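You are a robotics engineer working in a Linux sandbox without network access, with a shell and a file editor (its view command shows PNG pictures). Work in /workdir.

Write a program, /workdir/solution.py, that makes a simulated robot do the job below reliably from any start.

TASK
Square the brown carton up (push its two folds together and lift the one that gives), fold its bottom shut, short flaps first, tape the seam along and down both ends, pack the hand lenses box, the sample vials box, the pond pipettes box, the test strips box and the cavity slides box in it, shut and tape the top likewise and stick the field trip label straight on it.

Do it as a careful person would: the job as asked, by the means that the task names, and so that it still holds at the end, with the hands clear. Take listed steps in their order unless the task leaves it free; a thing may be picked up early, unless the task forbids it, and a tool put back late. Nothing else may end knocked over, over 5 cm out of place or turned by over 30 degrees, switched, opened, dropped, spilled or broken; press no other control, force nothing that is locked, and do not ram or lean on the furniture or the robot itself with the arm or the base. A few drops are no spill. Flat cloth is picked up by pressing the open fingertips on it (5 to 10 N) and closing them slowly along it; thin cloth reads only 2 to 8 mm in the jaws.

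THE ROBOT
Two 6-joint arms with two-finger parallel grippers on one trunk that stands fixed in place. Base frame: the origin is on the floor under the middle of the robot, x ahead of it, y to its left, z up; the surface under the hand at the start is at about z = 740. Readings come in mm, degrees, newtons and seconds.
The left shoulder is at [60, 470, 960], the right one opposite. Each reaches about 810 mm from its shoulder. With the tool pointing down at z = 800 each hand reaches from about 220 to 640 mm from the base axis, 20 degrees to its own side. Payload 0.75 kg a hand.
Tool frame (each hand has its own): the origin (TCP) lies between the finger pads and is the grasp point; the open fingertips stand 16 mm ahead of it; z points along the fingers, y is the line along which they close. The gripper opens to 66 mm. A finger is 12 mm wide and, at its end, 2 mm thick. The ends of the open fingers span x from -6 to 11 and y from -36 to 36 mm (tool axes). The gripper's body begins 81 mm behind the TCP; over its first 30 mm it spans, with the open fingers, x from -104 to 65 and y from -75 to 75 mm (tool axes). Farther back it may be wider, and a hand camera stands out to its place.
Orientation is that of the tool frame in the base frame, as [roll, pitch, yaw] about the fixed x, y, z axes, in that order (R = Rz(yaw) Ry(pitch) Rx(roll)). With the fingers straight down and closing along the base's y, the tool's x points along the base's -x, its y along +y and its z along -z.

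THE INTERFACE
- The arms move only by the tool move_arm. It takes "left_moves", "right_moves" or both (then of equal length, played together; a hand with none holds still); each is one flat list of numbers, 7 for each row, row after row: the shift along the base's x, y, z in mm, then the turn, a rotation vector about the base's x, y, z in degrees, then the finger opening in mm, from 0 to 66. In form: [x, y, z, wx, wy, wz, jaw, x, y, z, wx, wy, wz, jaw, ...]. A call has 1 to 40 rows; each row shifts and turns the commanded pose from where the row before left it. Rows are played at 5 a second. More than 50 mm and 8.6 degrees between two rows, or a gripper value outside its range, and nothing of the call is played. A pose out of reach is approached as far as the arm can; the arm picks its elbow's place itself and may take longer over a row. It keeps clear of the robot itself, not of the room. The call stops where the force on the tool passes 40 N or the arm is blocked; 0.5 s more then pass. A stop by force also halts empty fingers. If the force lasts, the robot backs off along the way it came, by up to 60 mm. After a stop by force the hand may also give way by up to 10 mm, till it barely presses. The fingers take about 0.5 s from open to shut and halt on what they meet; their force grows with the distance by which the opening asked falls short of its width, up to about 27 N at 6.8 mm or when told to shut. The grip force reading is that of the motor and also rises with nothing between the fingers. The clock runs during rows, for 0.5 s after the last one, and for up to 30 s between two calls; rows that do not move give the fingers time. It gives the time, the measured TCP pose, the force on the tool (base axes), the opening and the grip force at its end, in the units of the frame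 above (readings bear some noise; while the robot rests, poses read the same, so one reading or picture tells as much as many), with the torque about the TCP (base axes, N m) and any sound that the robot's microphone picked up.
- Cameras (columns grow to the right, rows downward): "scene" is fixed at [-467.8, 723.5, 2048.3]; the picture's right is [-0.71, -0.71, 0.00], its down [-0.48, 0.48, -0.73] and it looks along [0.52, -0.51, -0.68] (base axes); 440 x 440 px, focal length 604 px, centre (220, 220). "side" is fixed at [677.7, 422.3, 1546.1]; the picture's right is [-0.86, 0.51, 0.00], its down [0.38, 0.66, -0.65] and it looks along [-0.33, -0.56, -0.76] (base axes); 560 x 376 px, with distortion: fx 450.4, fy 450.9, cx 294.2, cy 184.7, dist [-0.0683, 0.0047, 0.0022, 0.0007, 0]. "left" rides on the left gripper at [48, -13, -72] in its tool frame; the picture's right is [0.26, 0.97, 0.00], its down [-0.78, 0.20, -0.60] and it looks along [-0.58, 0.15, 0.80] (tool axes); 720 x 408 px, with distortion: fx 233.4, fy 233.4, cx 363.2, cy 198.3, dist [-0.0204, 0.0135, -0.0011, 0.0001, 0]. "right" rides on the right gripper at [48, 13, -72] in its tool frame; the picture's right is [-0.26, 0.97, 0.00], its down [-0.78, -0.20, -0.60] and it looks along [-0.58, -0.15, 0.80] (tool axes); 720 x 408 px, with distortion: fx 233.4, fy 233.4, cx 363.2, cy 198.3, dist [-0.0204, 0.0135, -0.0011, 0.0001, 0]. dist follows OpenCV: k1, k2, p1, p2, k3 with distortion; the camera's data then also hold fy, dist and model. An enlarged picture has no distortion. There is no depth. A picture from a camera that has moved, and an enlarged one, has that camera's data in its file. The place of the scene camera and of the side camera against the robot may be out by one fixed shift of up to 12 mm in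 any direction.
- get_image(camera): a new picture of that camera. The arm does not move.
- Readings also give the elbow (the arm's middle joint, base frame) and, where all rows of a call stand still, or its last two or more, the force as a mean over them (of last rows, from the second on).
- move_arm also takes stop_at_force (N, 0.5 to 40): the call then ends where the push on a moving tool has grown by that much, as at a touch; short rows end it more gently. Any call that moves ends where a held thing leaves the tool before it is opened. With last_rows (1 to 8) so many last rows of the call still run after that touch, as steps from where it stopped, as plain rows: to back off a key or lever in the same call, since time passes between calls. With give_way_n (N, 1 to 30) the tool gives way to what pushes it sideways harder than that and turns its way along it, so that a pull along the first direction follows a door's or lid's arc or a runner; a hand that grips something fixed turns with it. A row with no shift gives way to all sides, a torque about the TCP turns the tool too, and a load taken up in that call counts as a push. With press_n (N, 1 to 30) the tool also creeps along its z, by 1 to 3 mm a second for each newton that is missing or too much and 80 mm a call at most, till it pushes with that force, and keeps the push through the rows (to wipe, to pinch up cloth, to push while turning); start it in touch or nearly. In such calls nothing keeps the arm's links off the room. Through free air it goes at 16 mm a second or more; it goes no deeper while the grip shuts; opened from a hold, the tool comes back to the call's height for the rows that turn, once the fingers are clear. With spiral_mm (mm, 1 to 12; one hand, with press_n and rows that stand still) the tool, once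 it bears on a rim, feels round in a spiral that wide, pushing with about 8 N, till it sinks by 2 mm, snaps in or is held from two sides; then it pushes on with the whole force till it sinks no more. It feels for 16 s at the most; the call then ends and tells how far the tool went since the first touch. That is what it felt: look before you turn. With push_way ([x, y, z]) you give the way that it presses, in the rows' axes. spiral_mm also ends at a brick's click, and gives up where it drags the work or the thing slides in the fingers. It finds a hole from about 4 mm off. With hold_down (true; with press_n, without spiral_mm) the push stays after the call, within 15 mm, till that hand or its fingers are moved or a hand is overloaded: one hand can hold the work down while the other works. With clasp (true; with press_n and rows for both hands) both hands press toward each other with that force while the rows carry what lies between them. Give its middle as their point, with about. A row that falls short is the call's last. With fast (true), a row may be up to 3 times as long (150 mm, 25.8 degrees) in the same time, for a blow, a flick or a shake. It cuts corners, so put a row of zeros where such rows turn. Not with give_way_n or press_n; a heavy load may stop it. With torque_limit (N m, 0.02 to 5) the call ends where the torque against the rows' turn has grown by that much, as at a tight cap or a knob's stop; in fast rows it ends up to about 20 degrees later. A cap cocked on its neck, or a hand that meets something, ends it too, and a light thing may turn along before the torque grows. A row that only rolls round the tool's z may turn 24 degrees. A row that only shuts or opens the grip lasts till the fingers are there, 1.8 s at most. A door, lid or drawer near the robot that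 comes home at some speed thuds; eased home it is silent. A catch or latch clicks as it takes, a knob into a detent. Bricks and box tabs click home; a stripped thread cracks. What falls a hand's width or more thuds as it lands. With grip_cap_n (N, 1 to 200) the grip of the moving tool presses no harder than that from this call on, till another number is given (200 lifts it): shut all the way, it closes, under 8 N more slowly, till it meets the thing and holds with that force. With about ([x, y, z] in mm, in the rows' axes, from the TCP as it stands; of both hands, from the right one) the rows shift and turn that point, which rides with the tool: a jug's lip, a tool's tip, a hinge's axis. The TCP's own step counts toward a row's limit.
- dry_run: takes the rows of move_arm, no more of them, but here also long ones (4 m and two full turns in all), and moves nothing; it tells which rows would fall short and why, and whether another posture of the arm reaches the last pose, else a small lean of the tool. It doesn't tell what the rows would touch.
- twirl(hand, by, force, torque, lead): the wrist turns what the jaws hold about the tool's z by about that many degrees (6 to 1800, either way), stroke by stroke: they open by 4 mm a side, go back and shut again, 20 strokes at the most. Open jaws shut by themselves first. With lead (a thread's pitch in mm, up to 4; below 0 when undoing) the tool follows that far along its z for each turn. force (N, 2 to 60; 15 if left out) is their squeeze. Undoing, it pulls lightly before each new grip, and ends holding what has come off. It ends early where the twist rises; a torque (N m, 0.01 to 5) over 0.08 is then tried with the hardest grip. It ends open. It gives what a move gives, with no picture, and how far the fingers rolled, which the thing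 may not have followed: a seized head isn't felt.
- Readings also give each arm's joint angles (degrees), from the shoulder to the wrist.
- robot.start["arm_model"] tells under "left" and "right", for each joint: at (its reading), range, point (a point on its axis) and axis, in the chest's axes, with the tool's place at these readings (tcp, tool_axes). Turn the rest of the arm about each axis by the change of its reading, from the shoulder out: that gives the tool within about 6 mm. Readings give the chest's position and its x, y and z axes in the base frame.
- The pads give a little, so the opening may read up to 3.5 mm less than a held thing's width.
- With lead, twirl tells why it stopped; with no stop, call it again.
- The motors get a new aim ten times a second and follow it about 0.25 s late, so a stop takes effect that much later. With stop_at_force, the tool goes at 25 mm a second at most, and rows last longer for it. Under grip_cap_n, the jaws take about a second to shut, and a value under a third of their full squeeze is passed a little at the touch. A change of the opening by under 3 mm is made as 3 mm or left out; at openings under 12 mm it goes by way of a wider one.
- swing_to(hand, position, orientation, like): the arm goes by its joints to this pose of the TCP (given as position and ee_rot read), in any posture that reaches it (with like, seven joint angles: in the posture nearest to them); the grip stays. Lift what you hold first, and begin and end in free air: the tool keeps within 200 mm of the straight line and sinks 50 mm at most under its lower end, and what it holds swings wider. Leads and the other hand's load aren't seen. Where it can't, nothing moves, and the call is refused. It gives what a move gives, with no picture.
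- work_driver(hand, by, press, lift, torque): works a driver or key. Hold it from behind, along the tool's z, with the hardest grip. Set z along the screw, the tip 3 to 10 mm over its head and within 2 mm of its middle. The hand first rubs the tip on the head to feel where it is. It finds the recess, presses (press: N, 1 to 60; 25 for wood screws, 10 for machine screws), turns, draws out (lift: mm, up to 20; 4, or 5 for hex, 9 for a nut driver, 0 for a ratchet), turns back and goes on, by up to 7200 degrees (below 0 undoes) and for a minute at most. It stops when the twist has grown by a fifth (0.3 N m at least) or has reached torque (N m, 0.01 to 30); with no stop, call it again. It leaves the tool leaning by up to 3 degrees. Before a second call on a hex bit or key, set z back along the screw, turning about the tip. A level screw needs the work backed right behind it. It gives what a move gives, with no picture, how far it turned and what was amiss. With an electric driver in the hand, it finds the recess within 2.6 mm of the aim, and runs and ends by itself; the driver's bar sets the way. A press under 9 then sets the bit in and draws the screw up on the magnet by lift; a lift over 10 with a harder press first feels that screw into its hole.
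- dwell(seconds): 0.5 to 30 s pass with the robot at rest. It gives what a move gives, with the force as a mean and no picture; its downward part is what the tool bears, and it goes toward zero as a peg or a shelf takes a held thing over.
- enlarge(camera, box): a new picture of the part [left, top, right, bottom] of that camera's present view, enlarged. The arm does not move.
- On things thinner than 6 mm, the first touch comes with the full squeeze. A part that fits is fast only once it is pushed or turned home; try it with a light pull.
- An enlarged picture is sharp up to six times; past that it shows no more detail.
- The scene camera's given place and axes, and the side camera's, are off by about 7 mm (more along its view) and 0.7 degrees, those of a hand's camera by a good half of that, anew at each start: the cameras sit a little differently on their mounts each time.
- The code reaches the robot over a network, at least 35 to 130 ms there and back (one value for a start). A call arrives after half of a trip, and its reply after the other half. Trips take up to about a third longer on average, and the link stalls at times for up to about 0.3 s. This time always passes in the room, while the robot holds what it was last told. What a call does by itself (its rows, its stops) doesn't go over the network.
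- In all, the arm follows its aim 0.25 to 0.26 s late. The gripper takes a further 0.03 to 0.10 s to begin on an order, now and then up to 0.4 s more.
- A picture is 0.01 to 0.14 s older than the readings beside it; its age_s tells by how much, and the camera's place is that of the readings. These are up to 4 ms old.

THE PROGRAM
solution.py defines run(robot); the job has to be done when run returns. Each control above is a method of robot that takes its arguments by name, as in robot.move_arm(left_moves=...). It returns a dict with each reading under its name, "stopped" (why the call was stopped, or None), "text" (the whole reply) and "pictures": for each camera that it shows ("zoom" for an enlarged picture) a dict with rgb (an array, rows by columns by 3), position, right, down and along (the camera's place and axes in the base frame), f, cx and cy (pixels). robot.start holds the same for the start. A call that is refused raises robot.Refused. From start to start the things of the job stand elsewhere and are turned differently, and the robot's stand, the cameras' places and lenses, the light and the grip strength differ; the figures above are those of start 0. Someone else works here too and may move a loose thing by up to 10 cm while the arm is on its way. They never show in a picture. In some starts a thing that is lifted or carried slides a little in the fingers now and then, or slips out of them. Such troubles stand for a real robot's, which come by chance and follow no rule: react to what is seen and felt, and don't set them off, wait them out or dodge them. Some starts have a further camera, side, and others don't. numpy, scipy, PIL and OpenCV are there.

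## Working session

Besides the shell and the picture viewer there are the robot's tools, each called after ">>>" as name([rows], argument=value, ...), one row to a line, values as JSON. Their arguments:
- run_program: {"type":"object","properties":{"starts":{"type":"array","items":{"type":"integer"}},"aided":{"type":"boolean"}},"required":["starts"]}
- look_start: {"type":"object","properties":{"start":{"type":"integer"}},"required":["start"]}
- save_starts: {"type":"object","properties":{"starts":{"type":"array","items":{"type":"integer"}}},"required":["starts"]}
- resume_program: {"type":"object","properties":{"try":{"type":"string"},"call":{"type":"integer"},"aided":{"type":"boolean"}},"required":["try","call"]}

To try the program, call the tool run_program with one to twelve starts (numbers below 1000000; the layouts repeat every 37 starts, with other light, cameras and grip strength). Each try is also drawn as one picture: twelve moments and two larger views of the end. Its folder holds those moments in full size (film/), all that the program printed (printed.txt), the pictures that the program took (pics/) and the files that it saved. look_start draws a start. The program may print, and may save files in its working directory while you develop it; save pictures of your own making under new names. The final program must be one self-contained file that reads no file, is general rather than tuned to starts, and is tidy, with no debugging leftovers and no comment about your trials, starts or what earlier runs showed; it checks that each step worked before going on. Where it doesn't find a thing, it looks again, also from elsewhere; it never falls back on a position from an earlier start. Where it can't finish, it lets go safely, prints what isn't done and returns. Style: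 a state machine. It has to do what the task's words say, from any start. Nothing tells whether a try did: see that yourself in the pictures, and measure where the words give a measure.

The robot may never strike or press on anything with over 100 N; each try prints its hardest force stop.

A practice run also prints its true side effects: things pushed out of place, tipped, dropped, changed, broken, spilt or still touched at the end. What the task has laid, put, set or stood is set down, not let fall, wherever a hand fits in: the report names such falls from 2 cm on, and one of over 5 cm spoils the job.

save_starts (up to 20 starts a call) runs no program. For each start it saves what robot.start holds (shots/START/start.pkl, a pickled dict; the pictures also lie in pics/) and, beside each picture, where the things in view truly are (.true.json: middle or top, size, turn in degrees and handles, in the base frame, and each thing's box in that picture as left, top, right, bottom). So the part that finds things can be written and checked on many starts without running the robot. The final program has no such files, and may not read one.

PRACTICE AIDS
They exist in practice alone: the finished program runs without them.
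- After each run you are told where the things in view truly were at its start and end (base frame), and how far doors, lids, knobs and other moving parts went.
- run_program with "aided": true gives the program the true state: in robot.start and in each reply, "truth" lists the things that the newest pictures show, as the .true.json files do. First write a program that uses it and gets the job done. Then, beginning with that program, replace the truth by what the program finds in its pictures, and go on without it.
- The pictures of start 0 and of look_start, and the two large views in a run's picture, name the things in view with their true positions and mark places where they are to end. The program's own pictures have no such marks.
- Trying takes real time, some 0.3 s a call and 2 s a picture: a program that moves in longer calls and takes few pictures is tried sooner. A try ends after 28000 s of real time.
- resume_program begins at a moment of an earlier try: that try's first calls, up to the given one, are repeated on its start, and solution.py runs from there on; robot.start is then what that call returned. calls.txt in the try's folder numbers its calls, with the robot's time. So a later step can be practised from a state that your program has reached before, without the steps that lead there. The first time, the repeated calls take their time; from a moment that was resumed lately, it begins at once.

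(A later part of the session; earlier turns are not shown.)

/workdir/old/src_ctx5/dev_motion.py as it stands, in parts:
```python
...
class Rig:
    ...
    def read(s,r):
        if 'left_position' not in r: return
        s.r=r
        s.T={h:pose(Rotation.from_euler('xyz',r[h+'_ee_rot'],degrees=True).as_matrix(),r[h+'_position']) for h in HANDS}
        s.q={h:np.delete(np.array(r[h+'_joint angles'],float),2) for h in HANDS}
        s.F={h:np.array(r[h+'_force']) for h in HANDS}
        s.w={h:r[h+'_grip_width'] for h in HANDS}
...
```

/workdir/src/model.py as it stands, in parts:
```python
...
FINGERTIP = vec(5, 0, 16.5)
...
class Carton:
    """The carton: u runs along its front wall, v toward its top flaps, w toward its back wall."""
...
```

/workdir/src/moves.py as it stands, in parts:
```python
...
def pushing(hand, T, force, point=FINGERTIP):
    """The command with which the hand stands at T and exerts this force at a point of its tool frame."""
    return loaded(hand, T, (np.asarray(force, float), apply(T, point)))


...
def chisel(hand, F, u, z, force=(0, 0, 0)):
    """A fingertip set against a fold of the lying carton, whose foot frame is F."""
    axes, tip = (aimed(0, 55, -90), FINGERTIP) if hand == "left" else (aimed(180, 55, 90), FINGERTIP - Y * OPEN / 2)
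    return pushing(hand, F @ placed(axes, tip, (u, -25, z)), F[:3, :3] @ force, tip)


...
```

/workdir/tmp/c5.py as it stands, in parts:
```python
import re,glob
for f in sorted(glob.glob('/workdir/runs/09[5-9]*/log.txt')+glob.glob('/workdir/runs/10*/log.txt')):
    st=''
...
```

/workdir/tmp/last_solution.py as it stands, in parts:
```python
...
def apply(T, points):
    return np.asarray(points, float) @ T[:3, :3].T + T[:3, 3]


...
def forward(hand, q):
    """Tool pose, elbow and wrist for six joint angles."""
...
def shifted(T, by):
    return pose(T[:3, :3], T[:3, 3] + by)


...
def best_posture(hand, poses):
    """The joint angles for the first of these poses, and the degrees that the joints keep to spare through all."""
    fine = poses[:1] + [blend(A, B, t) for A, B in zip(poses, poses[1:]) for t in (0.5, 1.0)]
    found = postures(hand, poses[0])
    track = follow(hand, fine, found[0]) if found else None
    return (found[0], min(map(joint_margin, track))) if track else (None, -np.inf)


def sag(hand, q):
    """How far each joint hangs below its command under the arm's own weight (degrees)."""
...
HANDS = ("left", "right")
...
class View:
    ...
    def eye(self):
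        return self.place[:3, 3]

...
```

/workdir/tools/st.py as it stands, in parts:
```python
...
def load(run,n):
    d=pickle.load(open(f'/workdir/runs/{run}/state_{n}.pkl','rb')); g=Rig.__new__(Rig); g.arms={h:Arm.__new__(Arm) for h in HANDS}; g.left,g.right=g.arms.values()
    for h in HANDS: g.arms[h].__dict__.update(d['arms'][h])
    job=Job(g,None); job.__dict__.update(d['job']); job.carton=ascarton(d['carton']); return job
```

```bash
cd /workdir && cat exp/s1.py | head -60; cat tools/lib.py; cat tools/mk.sh; cat src/dev.py | head -140
```

```text
def run(robot):
    job,_=start(robot); g=job.rig; P=json.load(open('/workdir/tmp/postures.json')); D=[]
    job.things=lambda *a: FIXTURES+[block(HERE,(150,-800,700),(900,500,830)),block(HERE,(590,-800,700),(900,-150,1020))]
    rng=np.random.default_rng(0)
    def rec(h,kind):
        a=g.arms[h]; D.append((h,kind,a.aim.copy(),a.sent.copy(),a.lead.copy(),a.read_joints.copy()))
    job.park(*HANDS)
    for h in HANDS:
        for q in P[h]:
            q=np.array(q); s=rng.choice([-1,1],6)
            try:
                job.go(h,q); rec(h,'go')
                for sg in (s,-s):
                    g.drive({h:[q+1.3*sg,q+2.5*sg,q+2.5*sg,q+2*sg,q+1.5*sg,q+sg,q+.5*sg,q]},1); rec(h,'slow')
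            except Trouble as t: log(t)
        job.park(h)
    pickle.dump(D,open('sag.pkl','wb'))
import os,glob
_c=os.getcwd(); os.chdir('/tmp')
for _f in ['head','kin','rig','view','room','model','moves','sight','shapes','eyes','worker','job','dev']: exec(compile(open(f'/workdir/src/{_f}.py').read(),f'/workdir/src/{_f}.py','exec'))
os.chdir(_c)
def views(run): return [asview(pickle.load(open(f,'rb'))) for f in sorted(glob.glob(f'/workdir/runs/{run}/pics/v*.pkl'))]
def survey(run,n=36):
    d=pickle.load(open(f'/workdir/runs/{run}/state_{n}.pkl','rb')); V=[v for v in views(run) if v.n<=n and v.hand]
    for v in V: v.correct(d['arms'][v.hand]['offsets'],d['arms'][v.hand]['mount'])
    for h in HANDS:
        c=colour_cast([v for v in V if v.hand==h])
        for v in V:
            if v.hand==h: v.cast=c
    return V,d
COL={'card':(170,120,60),'tape':(255,200,120),'red':(255,0,0),'mat':(60,120,160),'hand lenses':(0,220,0),'sample vials':(255,255,0),'pond pipettes':(255,110,0),'test strips':(190,0,255),'cavity slides':(0,0,255),'robot':(0,0,0),'white':(255,255,255)}
def classes(v):
    im=np.full(v.rgb.shape,150.)
    for k in ('card','mat','white','robot','pond pipettes','tape','red','hand lenses','sample vials','test strips','cavity slides'):
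        a=paint(v,k)[...,None]; im=im*(1-a)+a*COL[k]
    return im.astype('uint8')
def overlay(v,parts,reach=4,spacing=7,crop=True,size=400):
    k=2; im=cv2.resize(v.rgb,None,fx=k,fy=k,interpolation=cv2.INTER_CUBIC); allp=[]
    for name,own,hid in parts:
        _,_,P,out=outline(v,own,hid,spacing)
        if len(P)<3: continue
        off,found,cov,g=find_edges(v,name,P,out,reach); px=(v.project(P)+.5)*k-.5; allp.append(px)
        for p,o,f,c in zip(px,off,found,cov): cv2.circle(im,(int(round(p[0])),int(round(p[1]))),2,(0,255,255) if f and abs(o)<2.2 else (255,255,0) if f else (90,90,255) if c else (255,0,255),-1)
    if not allp: return None
    if crop:
        a=np.vstack(allp); c=(a.min(0)+a.max(0))/2; r=int(np.ptp(a,axis=0).max()/2+30)
        im=cv2.resize(cv2.getRectSubPix(im,(2*r,2*r),tuple(map(float,c))),(size,size),interpolation=cv2.INTER_AREA)
    return im
def sheet(ims,cols,out='/workdir/tmp/a.png'):
    ims=[i for i in ims if i is not None]
    while len(ims)%cols: ims.append(ims[0]*0)
    cv2.imwrite(out,np.vstack([np.hstack(ims[i:i+cols]) for i in range(0,len(ims),cols)])[...,::-1])
#!/bin/bash
# build dev solution.py: mk.sh 'python args for start()'  or  mk.sh exp/X.py
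cd /workdir/src; cat head.py kin.py rig.py view.py room.py model.py moves.py sight.py shapes.py eyes.py worker.py job.py dev.py > ../solution.py; cd ..
if [ -f "$1" ]; then cat "$1" >> solution.py; else printf 'def run(robot):\n    play(*start(robot,%s))\n' "$1" >> solution.py; fi
python3 -c "import ast;ast.parse(open('solution.py').read())"; python3 -m pyflakes solution.py 2>/dev/null | grep undefined


import os,pickle,time,json,sys
np.set_printoptions(precision=1,suppress=True,linewidth=220)
LOG=open('log.txt','w',buffering=1); DEV={}
def log(*a,**k): print(*[round(float(x),2) if isinstance(x,(float,np.floating)) else x for x in a],file=LOG,**k)
def things(r):
    t=r['truth']
    if isinstance(t,dict): t=t['things']
    return {x['name'].replace('brown carton ',''):x for x in t}
class DevRig(Rig):
    quiet=True
    def __init__(s,robot):
        robot.start.setdefault('pictures',{}); super().__init__(robot); s.n=0; s.truth=things(robot.start) if robot.start.get('truth') else {}; s.fresh={}; s.reply={}
    def call(s,name,**k):
        s.n+=1; r=super().call(name,**k); s.reply=r
        if name=='move_arm': s.fresh={}
        if r.get('truth'): s.truth.update(things(r)); s.fresh.update(things(r))
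        if name=='move_arm':
            hs=[h for h in HANDS if h+'_moves' in k]
            extra=[f'{a}={v}' for a,v in r.items() if not (a=='heard' and DEV.get('trace')) and not a.startswith(('left_','right_','chest','text','time_s','pictures','stopped','truth')) and 'joints allow' not in a and 'stops so far' not in a]
            if not s.quiet or r['stopped'] or extra: log(s.n,'t%.0f'%r['time_s'],*[f"{h[0]} p{a.pose[:3,3]} e{a.pose[:3,3]-a.goal[:3,3]} F{a.force.round()} w{a.width}" for h in hs for a in [s.arms[h]]],r['stopped'] or '',*extra)
        return r
def flat(v): return {k:x for k,x in v.__dict__.items() if k!='paints'}
def asview(d):
    v=View.__new__(View); v.__dict__.update(cast=np.zeros(2),doubt=.8 if d.get("hand") else 1.5); v.__dict__.update(d); v.paints={}; return v
def ascarton(d):
    if d is None: return None
    c=Carton.__new__(Carton); c.__dict__.update(d); return c
def true_carton(T,guess):
    from scipy.optimize import least_squares
    fl={e:[T.get(f'{k} {e} flap',{}).get('now',a) for k,a in zip(SIDES,guess.flaps[e])] for e in ('bottom','top')}
    op=[T[k+' wall']['now'] if k!='back' else 180-T[k+' wall']['now'] for k in SIDES[1:] if k+' wall' in T]
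    c=guess.but(opening=np.mean(op) if op else guess.opening,**fl)
    def miss(p):
        r=[]
        for k,(W,lo,hi) in c.but(x=p[0],y=p[1],yaw=p[2]).panels().items():
            n='brown carton' if k=='front' else k+' wall' if isinstance(k,str) else f'{k[0]} {k[1]} flap'
            if n in T: r.append(apply(W,(np.array(lo)+hi)/2)-T[n]['centre'])
        return np.ravel(r)
    if len(miss([0,0,0]))<6: return None,0
    f=least_squares(miss,[c.x,c.y,c.yaw]); return c.but(x=f.x[0],y=f.x[1],yaw=f.x[2]),np.abs(f.fun).max()
class DevEyes(Eyes):
    gauge=np.eye(4)
    def look(s,camera,point=None,size=0.):
        v=super().look(camera,point,size)
        if v: v.n=s.rig.n; v.cam=camera; pickle.dump(flat(v),open(f'pics/v{v.n:04d}.pkl','wb'))
        return v
    def T(s):
        G=s.gauge; out={}
        for k,t in s.rig.fresh.items():
            t=dict(t); out[k]=t
            if 'centre' in t: t['centre']=apply(G,t['centre'])
            if 'yaw' in t: t['yaw']+=yaw_of(G)
            if 'handles' in t: t['handles']=apply(G,t['handles'])
        return out
    def q(s,kind,*a):
        f=s.last; pickle.dump((kind,a,[v.n for v in s.seen],s.T()),open(f'pics/q{s.rig.n:04d}_{len(os.listdir("pics"))}.pkl','wb'))
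        return f'#{s.rig.n} '+''.join(v.cam[:2] if not v.hand else v.cam[0].upper() for v in s.seen[-6:])+f' {f.hits} {f.share:.2f} d{f.doubts[:3].max():.1f}'
    def carton(s,guess,**k):
        c=super().carton(guess,**k); tag=s.q('carton',dict(guess.__dict__),k); t,res=true_carton(s.T(),c or guess); F=lambda c:np.round(list(c.upper.values())).astype(int)
        log('   C',tag,*([c.stance[:2],vec(c.x,c.y,c.yaw,c.opening),F(c)] if c else ['NONE']),*(['| err',vec(c.x-t.x,c.y-t.y,c.yaw-t.yaw,c.opening-t.opening),F(t)] if c and t else ['| true',vec(t.x,t.y,t.yaw,t.opening),F(t)] if t else []),'res %.0f'%res if res>5 else '')
        return c
    def lv(s,name,T,tag,per):
        t=s.T().get(name) or (s.rig.truth.get(name) if s.gauge is DevEyes.gauge else None)
        if t and T is not None: s.pairs=getattr(s,'pairs',[])+[(vec(*t['centre']),T[:3,3])]
        log('   '+name[:12],tag,'NONE' if T is None else vec(*T[:3,3],yaw_of(T)),*(['| err',vec(*(T[:3,3]-t['centre']),wrap(yaw_of(T)-t['yaw'],per)),'tilt %s'%t['tilt'] if t.get('tilt') else ''] if t and T is not None else ['| true',t['centre'],t['yaw'],t.get('tilt')] if t else []))
        return T
    def box(s,name,guess,hiding):
        T=super().box(name,guess,hiding); return s.lv(name+' box',T,s.q('box',name,guess,hiding),180)
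    def level_thing(s,kind,guess):
        T=super().level_thing(kind,guess); return s.lv({'gun':'red tape gun','label':'field trip label'}[kind],T,s.q(kind,guess),360)
    def calibrate_fixed(s,parts,points):
        if getattr(s,'pairs',None):
            a,b=(np.array(x)[:,:2] for x in zip(*s.pairs)); A,B=a-a.mean(0),b-b.mean(0); R=rot(Z,np.degrees(np.arctan2((A[:,0]*B[:,1]-A[:,1]*B[:,0]).sum(),(A*B).sum())))
            s.gauge=pose(R,np.append(b.mean(0)-R[:2,:2]@a.mean(0),0)); log('   gauge',yaw_of(s.gauge),apply(s.gauge,(350,-160,0))-(350,-160,0))
        pickle.dump((parts,points),open('pics/parts.pkl','wb')); super().calibrate_fixed(parts,points)
    def true_gun(s):
        t=s.T().get('red tape gun')
        if not t: return None
        I=inverse(s.rig.right.pose); c=apply(I,t['centre']); d=c-apply(I,t['handles'][0])
        sw=np.degrees(np.arctan2(d[0],d[2])); p=np.degrees(np.arcsin(d[1]/np.linalg.norm(d)))-10.4
        return sw,p,pose(gun_in_hand(sw,p)[:3,:3],c)
    def gun_in_hand(s,guess,unsure=False):
        n=super().gun_in_hand(guess,unsure); tag=s.q('hang',guess,unsure,s.rig.right.pose); t=s.true_gun()
        log('   hang',tag,n,*(['| true',vec(*t[:2]),'roller err',apply(gun_in_hand(*n),GUN_ROLLER)-apply(t[2],GUN_ROLLER)] if t and n is not None else [])); return n
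    def box_in_hand(s,hand,name,held):
        H=super().box_in_hand(hand,name,held); tag=s.q('held',hand,name,held,s.rig.arms[hand].pose); t=s.T().get(name+' box'); P=s.rig.arms[hand].pose
        log('   held',tag,'NONE' if H is None else vec(*apply(held@inverse(H),(0,0,0)),*rotvec((held@inverse(H))[:3,:3])),*(['| true',apply(held@inverse(P),t['centre']),t.get('tilt')] if t else [])); return H
    def label_in_hand(s,hand,pinch):
        H=super().label_in_hand(hand,pinch); log('   label held',s.q('lheld',hand,pinch,s.rig.arms[hand].pose),s.last.numbers); return H
    def label_at(s,L):
        T=super().label_at(L); return s.lv('field trip label',T,s.q('lat',L),360)
    def bare_places(s,c):
        s.q('tape',dict(c.__dict__)); return super().bare_places(c)
def side(job,P,size):
    e=job.eyes; return next(filter(None,(e.look(c,np.array(P,float),size) for c in ('side','scene') if c in e.lenses)),None)
def peek(job,size=400,always=False):
    if (DEV.get('peek') or always) and job.carton:
        side(job,job.carton.pose[:3,3]+30*Z,size); T=job.eyes.T(); ab=lambda k:''.join(w[0].upper() if w!='bottom' else 'b' for w in k.split()[:2]).replace('T','t').replace('W','w')
        log('   PEEK',job.rig.n,' '.join(f"{ab(k)}={v['now']:.0f}" for k,v in sorted(T.items()) if 'now' in v),*[f"{k[:4]}{apply(inverse(job.carton.rim),T[k+' box']['centre'])}t{T[k+' box']['tilt']}" for k in job.packed if k+' box' in T])
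def trace_gun(job,stop,B):
    if not DEV.get('trace'): log(*[round(float(x)) for x in stop[:2]])
    if DEV.get('trace'):
        a=job.rig.right; side(job,B[:3,3],700); c,res=true_carton(job.eyes.T(),job.carton); side(job,apply(a.pose,(20,0,140)),330); t=job.eyes.true_gun(); I=inverse(c.rim if c and res<6 else B)
        log(job.rig.n,*[round(float(x)) for x in stop[:4]],'w',a.width,*(['true',vec(*t[:2]),apply(I@a.pose@t[2],GUN_ROLLER)] if t else []),*(['C',vec(*apply(inverse(B),c.rim[:3,3])[:2],c.yaw-yaw_of(B),c.opening),'%.0f'%res] if c else []),*job.rig.sounds[DEV.get('heard',0):]); DEV['heard']=len(job.rig.sounds)
def peek_box(job,hand,name,pick):
    if DEV.get('box'):
        a=job.rig.arms[hand]; job.eyes.look(hand); side(job,pick[:3,3],120); t=job.eyes.T().get(name+' box',{})
        log('   BOX',job.rig.n,'w',a.width,'e',a.pose[:3,3]-pick[:3,3],'F',a.force,'q',a.joints,*(['in tool',apply(inverse(a.pose),t['centre']),t['yaw'],t['tilt']] if t else []))
def peek_label(job,hand):
    if DEV.get('label',1):
        a=job.rig.arms[hand]; side(job,apply(a.pose,(0,0,40)),230); t=job.eyes.T().get('field trip label',{})
        log('   LABEL',job.rig.n,'w',a.width,'tip',apply(a.pose,FINGERTIP),'e',a.pose[:3,3]-a.goal[:3,3],*([t['centre'],'yaw %.0f'%t['yaw'],'tilt',t['tilt'],t['foot_top_z']] if t else []),*job.rig.sounds); job.rig.sounds.clear()
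class Stop(BaseException): pass
def failed(job,state,trouble):
    log('!! TROUBLE',state,job.rig.n,trouble); peek(job,560,True)
    if DEV.get('halt') is not None and sum(job.tries.values())>=DEV['halt']: raise Stop
def mark(job,state):
    g,e=job.rig,job.eyes; log('==',state,g.n,'t%.0f'%g.reply.get('time_s',0))
    if g.n==DEV.get('loaded'): return
    pickle.dump(dict(arms={h:dict(a.__dict__) for h,a in g.arms.items()},n=g.n,truth=g.truth,state=state,job={k:v for k,v in job.__dict__.items() if k not in('rig','eyes','carton')},carton=job.carton and dict(job.carton.__dict__),
        eyes=dict(casts=e.casts,fixes=e.fixes,gauge=e.gauge),lenses={c:{**flat(v),'rgb':None} for c,v in e.lenses.items()}),open(f'state_{g.n}.pkl','wb'))
    if state==DEV.get('stop'): raise Stop
def start(robot,run=None,n=None,state=None,quiet=True,**dev):
    DEV.update(dev); os.makedirs('pics',exist_ok=True); g=DevRig(robot); g.quiet=quiet; e=DevEyes(g); job=Job(g,e)
    if run:
        d=pickle.load(open(f'/workdir/runs/{run}/state_{n}.pkl','rb')); g.n=DEV['loaded']=n; g.truth=d['truth']
        for h in HANDS: g.arms[h].__dict__.update(d['arms'][h])
        job.__dict__.update(d['job']); job.tries.clear(); job.carton=ascarton(d['carton']); e.__dict__.update(d['eyes']); e.lenses={c:asview(v) for c,v in d['lenses'].items()}; state=state or d['state']
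    return job,state or 'survey'
def play(job,state):
    try: job.run(state)
    except Stop: pass
```

```bash
cd /workdir && cat > tmp/sg.py <<'E'
exec(open('/workdir/tools/lib.py').read())
np.set_printoptions(precision=2,suppress=True,linewidth=200)
for st in (40,42,24):
    D=pickle.load(open(f'/workdir/runs/110_start{st}/sag.pkl','rb'))
    for h in HANDS:
        d=[x for x in D if x[0]==h]; rows=[]
        for i in range(len(d)-2):
            if d[i][1]=='go' and d[i+1][1]=='slow' and d[i+2][1]=='slow':
                g,a,b=d[i:i+3]
                ea,eb,eg=a[5]-a[2],b[5]-b[2],g[5]-g[2]
                s=np.sign(a[4])
                rows.append((a[2],(ea+eb)/2,(ea-eb)/2*s,eg,g[4],sag(h,a[2]),[forward(h,x[5])[0][:3,3]-forward(h,x[2])[0][:3,3] for x in (g,a,b)]))
        q,m,f,eg,lg,sg,pe=map(np.array,zip(*rows))
        print(st,h,len(q),'bias',m.mean(0),'sd',m.std(0),'\n   over-lead',f.mean(0),'sd',f.std(0),'\n   go',eg.mean(0),eg.std(0),'go along lead',(eg*np.sign(lg)).mean(0),'\n   pos go',pe[:,0].mean(0),pe[:,0].std(0),'slow',pe[:,1:].mean((0,1)),pe[:,1:].std((0,1)))
        for j in (1,2,3,4):
            A=np.c_[sg[:,j],np.ones(len(q))]; c=np.linalg.lstsq(A,m[:,j],rcond=None)[0]; print('     j',j,'sag range',sg[:,j].min().round(2),sg[:,j].max().round(2),'fit',c,'res',(m[:,j]-A@c).std().round(2),end=';')
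            A=np.c_[abs(sg[:,j]),np.ones(len(q))]; c=np.linalg.lstsq(A,f[:,j],rcond=None)[0]; print(' fr fit',c,'res',(f[:,j]-A@c).std().round(2))
E
python3 tmp/sg.py
```

```text
40 left 30 bias [-0.03  0.24  0.19  0.02 -0.08 -0.1 ] sd [0.1  0.12 0.2  0.18 0.2  0.18] 
   over-lead [ 0.01  0.04 -0.09  0.04 -0.03  0.04] sd [0.06 0.16 0.18 0.17 0.15 0.19] 
   go [-0.06  0.14  0.23  0.   -0.04 -0.13] [0.24 0.31 0.54 0.3  0.29 0.35] go along lead [ 0.14 -0.05 -0.33  0.05 -0.07  0.05] 
   pos go [-0.37  1.01 -2.73] [2.2  1.27 1.25] slow [-0.15  0.62 -3.26] [0.95 0.84 1.67]
     j 1 sag range 0.2 1.15 fit [-0.03  0.27] res 0.12; fr fit [-0.5   0.46] res 0.12
     j 2 sag range 0.35 0.51 fit [ 0.97 -0.24] res 0.19; fr fit [-0.34  0.06] res 0.18
     j 3 sag range -0.23 0.28 fit [-0.33 -0.  ] res 0.17; fr fit [-0.41  0.08] res 0.16
     j 4 sag range -0.1 0.07 fit [-1.8  -0.09] res 0.17; fr fit [-2.04  0.06] res 0.13
40 right 30 bias [-0.02  0.24  0.08 -0.   -0.04 -0.1 ] sd [0.12 0.1  0.16 0.16 0.12 0.21] 
   over-lead [-0.02  0.17 -0.04  0.01  0.04  0.04] sd [0.09 0.19 0.14 0.19 0.13 0.18] 
   go [-0.    0.1   0.07  0.01 -0.04  0.01] [0.25 0.33 0.39 0.23 0.34 0.36] go along lead [-0.06  0.04 -0.19 -0.06 -0.17  0.05] 
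   pos go [-0.09  0.03 -1.35] [1.11 1.18 1.95] slow [-0.06 -0.11 -2.02] [0.93 0.75 1.6 ]
     j 1 sag range 0.14 0.98 fit [0.12 0.17] res 0.1; fr fit [-0.62  0.51] res 0.13
     j 2 sag range 0.2 0.51 fit [ 0.5  -0.12] res 0.15; fr fit [-0.03 -0.03] res 0.14
     j 3 sag range -0.28 0.15 fit [-0.28 -0.03] res 0.16; fr fit [ 0.12 -0.  ] res 0.19
     j 4 sag range -0.1 0.06 fit [ 0.61 -0.04] res 0.12; fr fit [-1.32  0.1 ] res 0.12
42 left 30 bias [ 0.07  0.26  0.06 -0.02 -0.03  0.03] sd [0.12 0.16 0.26 0.23 0.22 0.31] 
   over-lead [ 0.03 -0.04 -0.07  0.06 -0.02  0.05] sd [0.1  0.18 0.21 0.17 0.13 0.23] 
   go [ 0.02  0.08  0.23  0.04 -0.01 -0.08] [0.25 0.25 0.46 0.35 0.33 0.42] go along lead [ 0.15 -0.07 -0.34 -0.03 -0.16 -0.08] 
   pos go [-0.86  0.76 -2.3 ] [1.7  1.67 1.96] slow [-0.38 -0.01 -2.77] [0.89 0.86 1.47]
     j 1 sag range 0.2 1.15 fit [0.15 0.13] res 0.16; fr fit [-0.63  0.49] res 0.13
     j 2 sag range 0.35 0.51 fit [ 0.33 -0.09] res 0.26; fr fit [ 0.73 -0.4 ] res 0.2
     j 3 sag range -0.23 0.28 fit [-0.59 -0.06] res 0.22; fr fit [-0.21  0.09] res 0.17
     j 4 sag range -0.1 0.07 fit [ 0.69 -0.03] res 0.22; fr fit [-0.98  0.02] res 0.13
42 right 30 bias [ 0.02  0.2   0.08 -0.01 -0.04 -0.04] sd [0.11 0.12 0.17 0.11 0.16 0.19] 
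   over-lead [ 0.04  0.2  -0.12  0.07  0.04  0.05] sd [0.12 0.23 0.18 0.14 0.16 0.16] 
   go [ 0.04  0.18  0.1   0.16 -0.08 -0.25] [0.26 0.34 0.34 0.55 0.21 0.61] go along lead [ 0.05  0.13 -0.09 -0.06 -0.1   0.02] 
   pos go [-0.35  0.29 -1.66] [1.49 1.37 1.65] slow [-0.19  0.17 -1.73] [1.01 0.93 1.73]
     j 1 sag range 0.14 0.98 fit [-0.02  0.21] res 0.12; fr fit [-0.78  0.62] res 0.15
     j 2 sag range 0.2 0.51 fit [-0.22  0.17] res 0.17; fr fit [-0.25 -0.02] res 0.18
     j 3 sag range -0.28 0.15 fit [ 0.01 -0.01] res 0.11; fr fit [0.47 0.  ] res 0.14
     j 4 sag range -0.1 0.06 fit [ 0.83 -0.04] res 0.15; fr fit [-0.29  0.05] res 0.16
24 left 30 bias [-0.02  0.26  0.04 -0.01  0.01 -0.04] sd [0.07 0.09 0.13 0.11 0.16 0.16] 
   over-lead [ 0.04 -0.02  0.01  0.08 -0.    0.04] sd [0.07 0.2  0.15 0.17 0.11 0.17] 
   go [ 0.02  0.16  0.1  -0.04 -0.02  0.03] [0.14 0.27 0.37 0.34 0.21 0.4 ] go along lead [ 0.08 -0.05 -0.19 -0.12 -0.09 -0.15] 
   pos go [-0.42  0.37 -2.32] [1.41 1.14 1.64] slow [-0.04  0.32 -2.84] [0.8  0.55 1.65]
     j 1 sag range 0.2 1.15 fit [0.26 0.04] res 0.08; fr fit [-0.91  0.74] res 0.08
     j 2 sag range 0.35 0.51 fit [ 0.38 -0.12] res 0.13; fr fit [ 0.19 -0.08] res 0.15
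     j 3 sag range -0.23 0.28 fit [-0.04 -0.01] res 0.11; fr fit [0.26 0.05] res 0.16
     j 4 sag range -0.1 0.07 fit [0.31 0.01] res 0.16; fr fit [ 0.68 -0.03] res 0.11
24 right 30 bias [-0.03  0.23  0.08 -0.05 -0.03 -0.04] sd [0.1  0.11 0.15 0.16 0.18 0.2 ] 
   over-lead [ 0.01  0.19 -0.01  0.04  0.02  0.08] sd [0.08 0.17 0.11 0.12 0.1  0.16] 
   go [-0.04  0.11  0.16 -0.   -0.08 -0.06] [0.23 0.3  0.29 0.31 0.28 0.38] go along lead [ 0.01  0.14 -0.12 -0.14 -0.14  0.03] 
   pos go [-0.55 -0.33 -1.86] [1.17 1.19 2.06] slow [-0.19 -0.22 -2.  ] [0.79 0.61 1.57]
     j 1 sag range 0.14 0.98 fit [-0.08  0.27] res 0.1; fr fit [-0.69  0.57] res 0.08
     j 2 sag range 0.2 0.51 fit [ 0.22 -0.01] res 0.15; fr fit [-0.37  0.14] res 0.11
     j 3 sag range -0.28 0.15 fit [0.74 0.04] res 0.13; fr fit [-0.06  0.04] res 0.12
     j 4 sag range -0.1 0.06 fit [ 0.54 -0.02] res 0.17; fr fit [-0.39  0.03] res 0.1
```

```bash
cd /workdir && grep -H "span\|TROUBLE" runs/10[1-9]*/log.txt runs/098*/log.txt | cut -c1-170 | sed 's/runs\///;s/\/log.txt//' ; cat exp/o1.py
```

```text
101_start16:!! TROUBLE clear_site 82 the pond pipettes box is not in the jaws
101_start16:!! TROUBLE take_stock 84 a move fell short: row 1 (row 1: the arm can't take that pose from this posture; short by 0.0 mm and 3.0 degrees)
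101_start16:   span 333.1 50.89 6.32 6.52
101_start16:!! TROUBLE open_carton 167 the fold did not give
101_start16:   span 347.53 59.61 2.83 8.73
101_start16:!! TROUBLE open_carton 215 the fold did not give
101_start16:   span 347.76 59.48 2.47 4.74
101_start16:!! TROUBLE open_carton 275 the fold did not give
101_start16:   span 346.96 15.79 3.39 7.38
101_start16:!! TROUBLE tape_seam 459 the right arm cannot reach [ 354.  -29. 1110.]
101_start16:!! TROUBLE tape_seam 559 a move fell short: row 3 (row 3: the arm is stretched; short by 9.0 mm and 2.0 degrees)
101_start16:!! TROUBLE take_stock 561 a move fell short: stopped in row 4 (right hand): the force on the tool passed its limit at 40 N (the readings are from
101_start16:!! TROUBLE fold_far_flap 614 the left arm cannot reach [ 364. -168.  990.]
101_start24:   span 347.98 11.4 2.84 5.31
101_start24:!! TROUBLE brace_carton 156 the short flap is not in the jaws
101_start24:!! TROUBLE take_stock 193 the carton is not to be seen
101_start24:!! TROUBLE take_stock 227 the carton is not to be seen
101_start24:!! TROUBLE take_stock 261 the carton is not to be seen
101_start24:!! TROUBLE take_stock 295 the carton is not to be seen
101_start24:!! TROUBLE take_stock 329 the carton is not to be seen
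101_start24:!! TROUBLE take_stock 363 the carton is not to be seen
101_start3:!! TROUBLE drag_carton 118 a move fell short: stopped in row 6 (right hand): the force on the tool passed its limit at 53 N (the readings are from
101_start3:   span 350.44 13.63 2.42 7.99
101_start3:!! TROUBLE tape_seam 299 the right arm cannot reach [ 356. -407. 1176.]
101_start3:!! TROUBLE fold_near_flap 341 the near flap does not lie over the short ones
101_start3:!! TROUBLE tape_seam 427 the right arm cannot reach [ 331. -412. 1176.]
101_start3:!! TROUBLE tape_seam 517 the right arm cannot reach [ 318. -426. 1173.]
101_start3:!! TROUBLE check_flaps 581 the flaps do not lie flat
101_start3:!! TROUBLE check_tape 766 the tape does not hold the left wall
101_start3:!! TROUBLE check_tape 1269 the tape does not hold the left wall, the right wall, the seam
101_start3:!! TROUBLE bring_back 1282 the left arm cannot reach [483.  -0. 836.]
101_start5:   span 346.6 12.86 -0.34 5.15
101_start5:!! TROUBLE check_flaps 236 the flaps do not lie flat
101_start5:!! TROUBLE check_tape 378 the tape does not hold the left wall
101_start5:!! TROUBLE fold_near_flap 408 the long flap is not in the jaws
101_start5:!! TROUBLE hold_flaps 435 the left arm cannot reach [ 301. -173.  990.]
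101_start5:!! TROUBLE hold_flaps 459 the left arm cannot reach [ 301. -173.  990.]
101_start5:!! TROUBLE hold_flaps 483 the left arm cannot reach [ 301. -174.  990.]
101_start5:!! TROUBLE hold_flaps 507 the left arm cannot reach [ 302. -174.  990.]
101_start5:!! TROUBLE hold_flaps 531 the left arm cannot reach [ 301. -173.  990.]
101_start5:!! TROUBLE hold_flaps 555 the left arm cannot reach [ 301. -174.  990.]
103_start3:!! TROUBLE check_tape 1287 the tape does not hold the left wall, the right wall
108_start13:   span 350.63 350.75 12.23 1.48 6.86
108_start13:!! TROUBLE turn_upright 329 a move fell short: row 2 (row 2: joint 6 at its end (1 is at the shoulder); short by 5.0 mm and 0.0 degrees)
108_start13:!! TROUBLE bring_back 369 a move fell short: row 3 (row 3: joint 6 at its end (1 is at the shoulder); short by 5.0 mm and 0.0 degrees)
108_start13:!! TROUBLE pack_boxes 573 a move fell short: stopped in row 5 (left hand): the held thing left the tool; the commanded pose is now the measured o
108_start13:!! TROUBLE pack_boxes 644 a move fell short: stopped in row 5 (left hand): the held thing left the tool; the commanded pose is now the measured o
108_start13:!! TROUBLE check_flaps 753 the flaps do not lie flat
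108_start13:!! TROUBLE check_flaps 776 the flaps do not lie flat
108_start13:!! TROUBLE check_flaps 798 the flaps do not lie flat
108_start13:!! TROUBLE check_flaps 820 the flaps do not lie flat
108_start16:!! TROUBLE clear_site 46 the test strips box is not in the jaws
108_start16:!! TROUBLE clear_site 130 no hand gets at the pond pipettes box
108_start16:!! TROUBLE clear_site 160 no hand gets at the pond pipettes box
108_start16:!! TROUBLE clear_site 189 no hand gets at the pond pipettes box
108_start16:!! TROUBLE clear_site 218 no hand gets at the pond pipettes box
108_start16:!! TROUBLE clear_site 247 no hand gets at the pond pipettes box
108_start24:   span 347.56 347.42 11.66 2.99 5.66
108_start24:!! TROUBLE tape_right_wall 295 something holds the tape gun up
108_start24:!! TROUBLE pack_boxes 503 a move fell short: stopped in row 3 (left hand): the held thing left the tool; the commanded pose is now the measured o
108_start24:!! TROUBLE pack_boxes 699 the cavity slides box is not where it was
108_start24:!! TROUBLE fold_near_flap 798 the near flap does not lie over the short ones
108_start24:!! TROUBLE bring_back 815 the right arm cannot reach [ 320. -318.  836.]
108_start24:!! TROUBLE bring_back 830 the right arm cannot reach [ 320. -318.  836.]
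108_start24:!! TROUBLE bring_back 845 the right arm cannot reach [ 320. -318.  836.]
108_start24:!! TROUBLE bring_back 860 the right arm cannot reach [ 320. -317.  836.]
108_start24:!! TROUBLE bring_back 875 the right arm cannot reach [ 320. -317.  836.]
108_start27:!! TROUBLE clear_site 46 a move fell short: stopped in row 6 (left hand): the held thing left the tool; the commanded pose is now the measured on
108_start27:   span 332.75 330.06 2.7 4.88 6.26
108_start27:!! TROUBLE open_carton 185 the fold did not give
108_start27:   span 351.67 351.08 14.79 2.1 7.02
108_start27:!! TROUBLE check_tape 425 there is no tape on the seam
108_start27:!! TROUBLE tape_right_wall 953 something holds the tape gun up
108_start40:!! TROUBLE drag_carton 130 a move fell short: stopped in row 8 (right hand): the force on the tool passed its limit at 49 N (the readings are fro
108_start40:   span 351.07 351.12 15.6 2.21 8.62
108_start40:!! TROUBLE open_carton 228 the carton is not to be seen
108_start40:!! TROUBLE take_stock 269 the carton is not to be seen
108_start40:!! TROUBLE take_stock 311 the carton is not to be seen
108_start40:!! TROUBLE take_stock 352 the carton is not to be seen
108_start40:!! TROUBLE drag_carton 445 the flat carton does not follow the hand
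108_start40:   span 350.41 347.77 18.5 1.51 11.24
108_start40:!! TROUBLE open_carton 496 the carton has sprung back
108_start40:!! TROUBLE drag_carton 569 the flat carton does not follow the hand
108_start40:   span 337.3 334.23 3.07 1.91 11.27
108_start40:!! TROUBLE open_carton 610 the fold did not give
108_start42:   span 346.11 345.64 12.69 0.45 5.53
108_start42:!! TROUBLE pack_boxes 387 the hand lenses box is not where it was
108_start42:!! TROUBLE pack_boxes 444 a move fell short: stopped in row 5 (right hand): the held thing left the tool; the commanded pose is now the measured 
109_start40:   span 351.16 351.43195 op 2.0 foot [-2.8  3.3] R in wall [  2.1 -25.2  41.4] L [  3.2 -28.3   1. ] eR [21.5 13.7  7.3] F [17.9 -0.1 -5.4] 31
109_start40:!! TROUBLE open_carton 252 the carton is not to be seen
098_start16:!! TROUBLE survey 85 the pond pipettes box is not to be seen
098_start16:!! TROUBLE survey 147 a move fell short: row 14 (row 14: the arm would meet the robot's body; short by 2.0 mm and 3.0 degrees)
098_start16:   span 347.22 12.72 2.44 4.84
098_start16:!! TROUBLE fetch_gun 375 the right arm cannot reach [ 454. -549.  879.]
098_start16:!! TROUBLE fold_short_flaps 458 a move fell short: stopped in row 12 (right hand): the force on the tool passed its limit at 42 N (the readings a
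098_start16:!! TROUBLE fold_short_flaps 497 a move fell short: stopped in row 10 (right hand): the force on the tool passed its limit at 46 N (the readings a
098_start16:!! TROUBLE fold_short_flaps 536 a move fell short: stopped in row 12 (right hand): the force on the tool passed its limit at 40 N (the readings a
098_start16:!! TROUBLE check_flaps 624 the flaps do not lie flat
098_start16:!! TROUBLE fold_near_flap 659 the long flap is not in the jaws
098_start16:!! TROUBLE fetch_gun 713 the right arm cannot reach [ 454. -548.  879.]
098_start24:   span 347.71 11.12 2.63 5.95
098_start24:!! TROUBLE check_tape 279 the tape does not hold the right wall
098_start24:!! TROUBLE lay_label 944 the label is not to be seen
098_start24:!! TROUBLE lay_label 999 the label is not to be seen
098_start3:!! TROUBLE drag_carton 117 a move fell short: stopped in row 9 (right hand): the force on the tool passed its limit at 45 N (the readings are from
098_start3:   span 351.53 17.19 2.26 9.17
098_start3:!! TROUBLE fetch_gun 264 the right arm cannot reach [ 427. -648.  879.]
098_start3:!! TROUBLE fetch_gun 352 the right arm cannot reach [ 427. -648.  879.]
098_start3:!! TROUBLE fold_near_flap 417 the near flap does not lie over the short ones
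098_start3:!! TROUBLE bring_back 440 a move fell short: row 25 (row 25: the arm would meet the robot's body; short by 9.0 mm and 5.0 degrees)
098_start3:!! TROUBLE bring_back 464 a move fell short: row 26 (row 26: the arm would meet the robot's body; short by 11.0 mm and 6.0 degrees)
098_start3:!! TROUBLE bring_back 488 a move fell short: row 26 (row 26: the arm would meet the robot's body; short by 5.0 mm and 2.0 degrees)
098_start3:!! TROUBLE bring_back 512 a move fell short: row 26 (row 26: the arm would meet the robot's body; short by 6.0 mm and 3.0 degrees)
098_start3:!! TROUBLE bring_back 536 a move fell short: row 26 (row 26: the arm would meet the robot's body; short by 7.0 mm and 4.0 degrees)
098_start30:   span 346.79 12.19 1.2 5.59
098_start30:!! TROUBLE pack_boxes 351 a move fell short: stopped in row 5 (right hand): the held thing left the tool; the commanded pose is now the measured 
def run(robot):
    job,state=start(robot,'108_start40',169,halt=0,stop='stand_bottom_up'); g=job.rig; mv=g.move; F0=job.carton.foot
    def move(*a,**k):
        mv(*a,**k)
        tipR=apply(g.right.pose,FINGERTIP-Y*OPEN/2); tipL=apply(g.left.pose,FINGERTIP)
        side(job,job.carton.pose[:3,3],600); c,res=true_carton(job.eyes.T(),job.carton); side(job,tipR,70)
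        if c:
            I=inverse(c.foot); R=apply(I,tipR)-vec(LONG/2,0,CARD); R=rot(Y,c.opening)@R-X*SHORT
            log(g.n,'op %.1f'%c.opening,'foot',apply(inverse(F0),c.foot[:3,3])[:2],'R in wall',R,'L',apply(I,tipL)+X*LONG/2,'eR',F0[:3,:3].T@(g.right.pose-g.right.goal)[:3,3],'F',F0[:3,:3].T@g.right.force,'%.0f'%res)
    g.move=move
    play(job,state)
```

```bash
cd /workdir && cat src/eyes.py
```

```text
ANYWHERE = {"carton": ((150, -450), (640, 100)), "box": ((170, -420), (760, 480)),
            "gun": ((220, -780), (620, -330)), "label": ((400, -300), (800, 200))}


def round_about(point, reach=150):
    return np.asarray(point[:2]) - reach, np.asarray(point[:2]) + reach


class Eyes:
    """Finds the things in the pictures that were last taken. A finder gives None for what does not show."""

    def __init__(self, rig):
        self.rig, self.seen, self.casts, self.fixes = rig, [], {}, {}
        self.lenses = {camera: View(picture, rig.arms.get(camera)) for camera, picture in rig.robot.start["pictures"].items()}

    def look(self, camera, point=None, size=0.0):
        """A new picture: all of it, or a ball of this size round a point, enlarged. None if that is out of sight."""
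        lens, box = self.lenses[camera], None
        if camera in HANDS:
            arm = self.rig.arms[camera]
            lens.read_joints = arm.read_joints
            lens.correct(arm.offsets, arm.mount)
        if point is not None:
            middle, radius = lens.project(point), max(size / 2 * lens.f / np.linalg.norm(point - lens.eye), 30)
            box = np.clip([*(middle - radius), *(middle + radius)], 0, (lens.width, lens.height) * 2)
            if min(box[2:] - box[:2]) < min(radius * 0.6, 100):
                return None
        view = self.rig.look(camera, None if camera in HANDS and (point is None or radius > 90) else box)
        view.cast, view.place = self.casts.get(camera, view.cast), self.fixes.get(camera, HERE) @ view.place
        return view

    def glance(self, point, size, keep=False):
        """New pictures of a ball from all cameras whose places are known."""
        views = [self.look(camera, point, size) for camera in (*HANDS, *self.fixes)]
        self.seen = self.seen * keep + [view for view in views if view]

    def calibrate_hands(self):
        misses = calibrate(self.rig, self.seen)
        log("   cal", len(misses), np.median(misses), np.mean(misses < 1))  # dev
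        if np.mean(misses < 1.0) < 0.6:
            raise Trouble("the hand cameras' pictures do not agree")
        for hand in HANDS:
            self.casts[hand] = colour_cast([view for view in self.seen if view.hand == hand])
        for view in self.seen:
            view.cast, view.paints = self.casts[view.hand], {}

    def calibrate_fixed(self, parts, points):
        """Finds the true places of the fixed cameras from known things, which lie round these points."""
        for camera, lens in self.lenses.items():
            views = [] if camera in HANDS else [view for point in points for view in [self.look(camera, point, 560)] if view]
            if not views:
                continue
            self.casts[camera] = colour_cast(views)
            for view in views:
                view.cast, view.doubt = self.casts[camera], 0.1

            def error(numbers):
                return pose(from_rotvec(numbers[:3] / 20), lens.eye + numbers[3:]) @ pose(None, -lens.eye)

            def shape(numbers):
                return [(name, moved(own, error(numbers)), moved(hiding, error(numbers))) for name, own, hiding in parts]

            fit = Fit(views, shape, np.zeros(6), (14, 14, 14, 10, 10, 10), 55.0)
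            log("   fixed", camera, fit.numbers, fit.hits, round(fit.share, 2), fit.doubts)  # dev
            if fit.hits > 150 and fit.share > 0.4:
                self.fixes[camera] = inverse(error(fit.numbers))

    def mat(self, carton):
        at, _ = search(self.seen, [("mat", MAT, MAT_TOP, 1.0)], [0], (100, -600), (760, 300))
        fit = fit_level(self.seen, [("mat", MAT_TOP, [])], level(*at, MAT - 0.5), (30, 30, 1, 0.3), 30, panel_blocks(carton))
        log("   mat", fit.numbers, fit.hits, round(fit.share, 2), fit.doubts)  # dev
        return fit.pose if fit.hits > 60 and fit.doubts[0] < 3 else None

    def first_good(self, fits, hits, share, doubt):
        """The first of these fits that has met enough of its outline to be sure of its place."""
        for fit in fits:
            self.last = fit  # dev
            if fit.hits >= hits and fit.share >= share and fit.doubts[:3].max() <= doubt:
                return fit
        return None

    def carton(self, guess, anywhere=False, opening=4.0, flaps=8.0, share=0.55, doubt=1.6):
        """The carton near the guess; opening and flaps tell by how many degrees those may be out."""
        flaps *= guess.stance != "lying"
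        how = dict(opening=opening * (guess.opening > 10 or opening > 10), flaps=np.full(4, flaps))

        def refined(fit):
            other = likeliest_flaps(self.seen, fit.carton) if flaps > 20 else fit.carton
            return fit if other is fit.carton else max(fit, fit_carton(self.seen, other, **how), key=lambda fit: fit.score)

        def fits():
            if not anywhere:
                yield refined(fit_carton(self.seen, guess, **how))
            yaws = np.arange(-150, -29, 5) if anywhere else guess.yaw + np.arange(-40, 41, 5)
            region = ANYWHERE["carton"] if anywhere else round_about((guess.x, guess.y))
            yield refined(fit_carton(self.seen, search_carton(self.seen, guess, *region, yaws), 32.0, **how))

        fit = self.first_good(fits(), 40, share, doubt)
        return fit and fit.carton

    def box(self, name, guess, hiding):
        def fits():
            if guess is not None:
                yield fit_box(self.seen, name, guess, hiding, trust=3.0)
            taken = list(hiding)
            for region in ([] if guess is None else [round_about(guess[:2, 3])]) + [ANYWHERE["box"]] * 3:
                T = search_box(self.seen, name, *region, taken)
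                yield fit_box(self.seen, name, T, hiding)
                taken.append(block(T, -BOXES[name] / 2, BOXES[name] / 2))

        fit = self.first_good(fits(), 25, 0.55, 2.5)
        return fit and fit.pose

    def level_thing(self, kind, guess):
        """The gun or the label as it lies."""
        looks, seek, spread = {"gun": (GUN_LOOKS, search_gun, 1.0), "label": (LABEL_LOOKS, search_label, 1.5)}[kind]

        def fits():
            if guess is not None:
                yield fit_level(self.seen, looks, guess, (20, 20, 15, spread))
            yield fit_level(self.seen, looks, seek(self.seen, *ANYWHERE[kind]), (20, 20, 15, spread))

        fit = self.first_good(fits(), 40, 0.33 if kind == "label" else 0.4, 2.0)
        return fit and (level(*fit.numbers) if kind == "label" else fit.pose)

    def gun_in_hand(self, guess, unsure=False):
        """The numbers of how the gun hangs in the right jaws."""
        tool = self.rig.right.pose
        self.glance(apply(tool, (20, 0, 100)), 380)
        starts = [np.add(guess, (by, 0, 0, 0, 0)) for by in ((0, -12, 12, -26, -42) if unsure else (0,))]
        spread = (12, 4, 2, 6, 3) if unsure else (3, 4, 1, 3, 1.5)
        fits = [fit_gun_in_hand(self.seen, tool, start, spread, 20.0 if unsure else 12.0) for start in starts]
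        fit = self.first_good(sorted(fits, key=lambda fit: -fit.hits), 40, 0.35, 2.5)
        return fit and fit.numbers

    def box_in_hand(self, hand, name, held):
        """The tool's pose in the frame of the box that it holds."""
        view = self.look(hand)
        self.seen = [view]
        fit = self.first_good([fit_box_in_hand(self.seen, name, view.tool @ inverse(held))], 15, 0.5, 6.0)
        return fit and inverse(fit.pose) @ view.tool

    def label_in_hand(self, hand, pinch):
        """The tool's pose in the frame of the label that it holds."""
        tool = self.rig.arms[hand].pose
        fit = self.first_good([fit_label_in_hand([view for view in self.seen if view.hand != hand], tool @ inverse(pinch))],
                              25, 0.22, 3.0)
        return fit and inverse(fit.pose) @ tool

    def label_at(self, L):
        """The label, if it lies flat near L."""
        fit = self.first_good([fit_level(self.seen, LABEL_LOOKS, L, (12, 12, 8, 1.0))], 40, 0.36, 2.0)
        return fit and fit.pose

    def bare_places(self, carton):
        """Which parts of the seam show no tape."""
        B, end, top = carton.rim, LONG / 2 + CARD + 0.5, CARD / 2 + 0.5
        solid = [block(B, (1.5 - end, -SHORT / 2 - 3, -WALL), (end - 1.5, SHORT / 2 + 3, top - 1))]
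        steps = np.linspace(-1, 1, 5)[:, None]
        stretches = [("the seam", vec(u, 0, top) + 8 * steps * X) for u in range(-90, 91, 10)]
        stretches += [(f"the {hand} wall", vec(SIDE[hand] * end, 0, z) + 4 * steps * Z) for hand in HANDS for z in (-14, -24, -34)]
        shown = [max(band_shows(view, apply(B, points), B[:3, 1], solid) for view in self.seen) for _, points in stretches]
        log("   tape", *[round(100 * v) for v in shown])  # dev
        return sorted({name for (name, _), share in zip(stretches, shown) if share < 0.075})

    def box_shows(self, name, T):
        """Whether the top of a box is seen at T."""
        top = [(x, y, 1) for x in np.linspace(-0.8, 0.8, 9) for y in (-0.3, 0.1, 0.5, 0.8)]
        shares = [cover([view], name, apply(T, BOXES[name] / 2 * top)) for view in self.seen]
        log("   shows", name, *[np.sum(share * weight) / max(weight.sum(), 6) for share, weight in shares])  # dev
        return any(np.sum(share * weight) > 0.4 * max(weight.sum(), 6) for share, weight in shares)
```

```bash
cd /workdir && cut -c1-200 runs/109_start40/log.txt | head -40; cat > tmp/c1.py <<'E'
exec(open('/workdir/tools/lib.py').read())
np.set_printoptions(precision=2,suppress=True,linewidth=200)
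F=Carton('lying',347,-195,-90,2.0).foot
for h,T in (('right',chisel('right',F,259,0)),('left',chisel('left',F,-119,0))):
    q,m=best_posture(h,[T]); print(h,q,m,'sag',sag(h,q))
    tip=FINGERTIP-Y*33*(h=='right')
    J=np.array([apply(forward(h,q+d)[0],tip)-apply(T,tip) for d in np.eye(6)]); print(J.T)
    print('down 8mm',best_posture(h,[shifted(T,-8*Z)])[0]-q, 'load',best_posture(h,[pushing(h,T,-6*Z,tip)])[0]-q)
E
python3 tmp/c1.py
```

```text
== open_carton 169 t0
   C #175 LRscsi 409 0.95 d0.7 ly [ 353.  -196.4  -90.7    2.8] [0 0 0 0] | err [ 0.8 -1.6 -0.   0.8] [0 0 0 0] 
178 op 2.0 foot [-0.6 -0.6] R in wall [ 14.7 -24.8   5. ] L [-13.  -22.9   7.1] eR [-1.  -0.2  6.4] F [-0.1 -1.8  4.1] 1
181 op 2.0 foot [-0.6 -0.6] R in wall [ 14.4 -25.6  -5.8] L [-13.2 -23.4   0.7] eR [-1.4  0.8  5.6] F [ 0.9 -2.2  3.9] 1
184 op 2.0 foot [-0.6 -0.6] R in wall [  7.9 -22.6  10.1] L [ -6.8 -25.4   0.9] eR [0.2 1.6 7.3] F [ 0.5 -3.3  3.9] 1
189 op 2.0 foot [-0.8  1.1] R in wall [  2.1 -24.8   4.5] L [  1.  -27.8   1. ] eR [7.7 4.  0.6] F [ 8.9 -0.9 -2. ] 1
192 op 2.0 foot [-1.9  2.6] R in wall [  2.4 -25.5  29.1] L [  1.9 -27.6   0.8] eR [9.8 8.3 5.9] F [ 8.2 -1.4 -7.3] 22
   span 351.16 351.43195 op 2.0 foot [-2.8  3.3] R in wall [  2.1 -25.2  41.4] L [  3.2 -28.3   1. ] eR [21.5 13.7  7.3] F [17.9 -0.1 -5.4] 31
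198 op 35.6 foot [1.7 0.8] R in wall [  3.  -25.8   0.6] L [  1.1 -27.4   1.9] eR [14.6 12.   8.6] F [13.3 -1.7 -0.1] 1
 15.3 2.21 8.07
201 op 92.5 foot [20.3  1.3] R in wall [  9.8 -24.8  -1.6] L [-15.3 -31.9   3.1] eR [11.2  9.7  4. ] F [10.8 -6.8  0.3] 9
204 op 93.0 foot [20.8  2.9] R in wall [  3.5 -26.5  -2.2] L [-16.1 -32.7   2.9] eR [ 6.5 10.4  6.7] F [6.4 0.1 6. ] 4
207 op 36.5 foot [-63.1  -9.6] R in wall [  3.7 -22.9  71.6] L [-57.4  -8.  132.2] eR [1.6 6.4 6.4] F [0.5 1.4 4.2] 1
210 op 36.5 foot [-63.   -9.7] R in wall [-99.9 -17.8  97. ] L [-58.2  -8.8 132. ] eR [-0.1  1.2  5.2] F [ 4.9 -5.2  2.6] 1
213 op 36.5 foot [-63.   -9.4] R in wall [ 84.8 -17.9 106. ] L [-58.5  -9.8 132.2] eR [-0.   1.8  8.2] F [-1.1 -0.2 -5. ] 1
   C #217 LRscsi 56 0.14 d1.3 NONE | true [ 345.4 -118.7  -89.6   36.5] [0 0 0 0] 
   lookout carton right
   C #222 scsiLRscsi 122 0.14 d1.1 NONE | true [ 345.2 -118.7  -89.7   36.5] [1 0 0 0] 
   lookout carton left
   C #227 scsiLRscsi 188 0.14 d0.9 NONE | true [ 345.4 -118.7  -89.6   36.5] [0 0 0 0] 
   lookout carton right
   C #232 scsiLRscsi 252 0.13 d0.7 NONE | true [ 345.5 -118.7  -89.5   36.5] [1 0 0 0] 
   lookout carton right
   C #237 scsiLRscsi 1373 0.45 d0.7 NONE | true [ 345.2 -118.6  -89.6   36.5] [1 0 0 0] 
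   lookout carton left
   C #242 scsiLRscsi 1587 0.44 d0.6 NONE | true [ 345.4 -118.8  -89.7   36.5] [0 0 0 0] 
   lookout carton left
   C #247 scsiLRscsi 1842 0.43 d0.6 NONE | true [ 345.2 -118.6  -89.5   36.5] [1 0 0 0] 
   lookout carton left
   C #252 scsiLRscsi 2083 0.44 d0.5 NONE | true [ 345.3 -118.6  -89.4   36.5] [0 0 0 0] 
!! TROUBLE open_carton 252 the carton is not to be seen
   PEEK 253 Bb=0 Bt=0 Bw=144 Lb=0 Lw=36 Rb=-0 Rt=0 Rw=36
right [ -2.38  21.06 138.69  61.91  40.51 -57.83] 34.5115743314468 sag [ 0.    0.56  0.16 -0.07 -0.05  0.  ]
[[-1.54 -3.86 -8.34  1.65 -2.01 -0.58]
 [ 4.56  0.16  0.35  1.25  2.85  0.08]
 [ 0.   -4.47 -1.58  0.59  1.5   0.05]]
down 8mm [ 0.    1.78 -0.17  1.7  -0.74 -2.22] load [ 0.    0.33  0.1  -0.14 -0.15 -0.02]
left [52.82 41.79 97.05 60.61 23.44 -0.31] 17.443514107510858 sag [ 0.    0.93  0.34 -0.09 -0.    0.  ]
[[-8.35 -2.36 -4.28  0.02 -3.77  0.  ]
 [-4.5   3.11  5.64 -1.29  0.05 -0.07]
 [ 0.   -9.35 -5.06  0.91  0.11  0.05]]
down 8mm [ 0.    1.14 -0.23  1.86 -0.43 -2.03] load [ 0.    0.68  0.32 -0.22 -0.01 -0.02]
```

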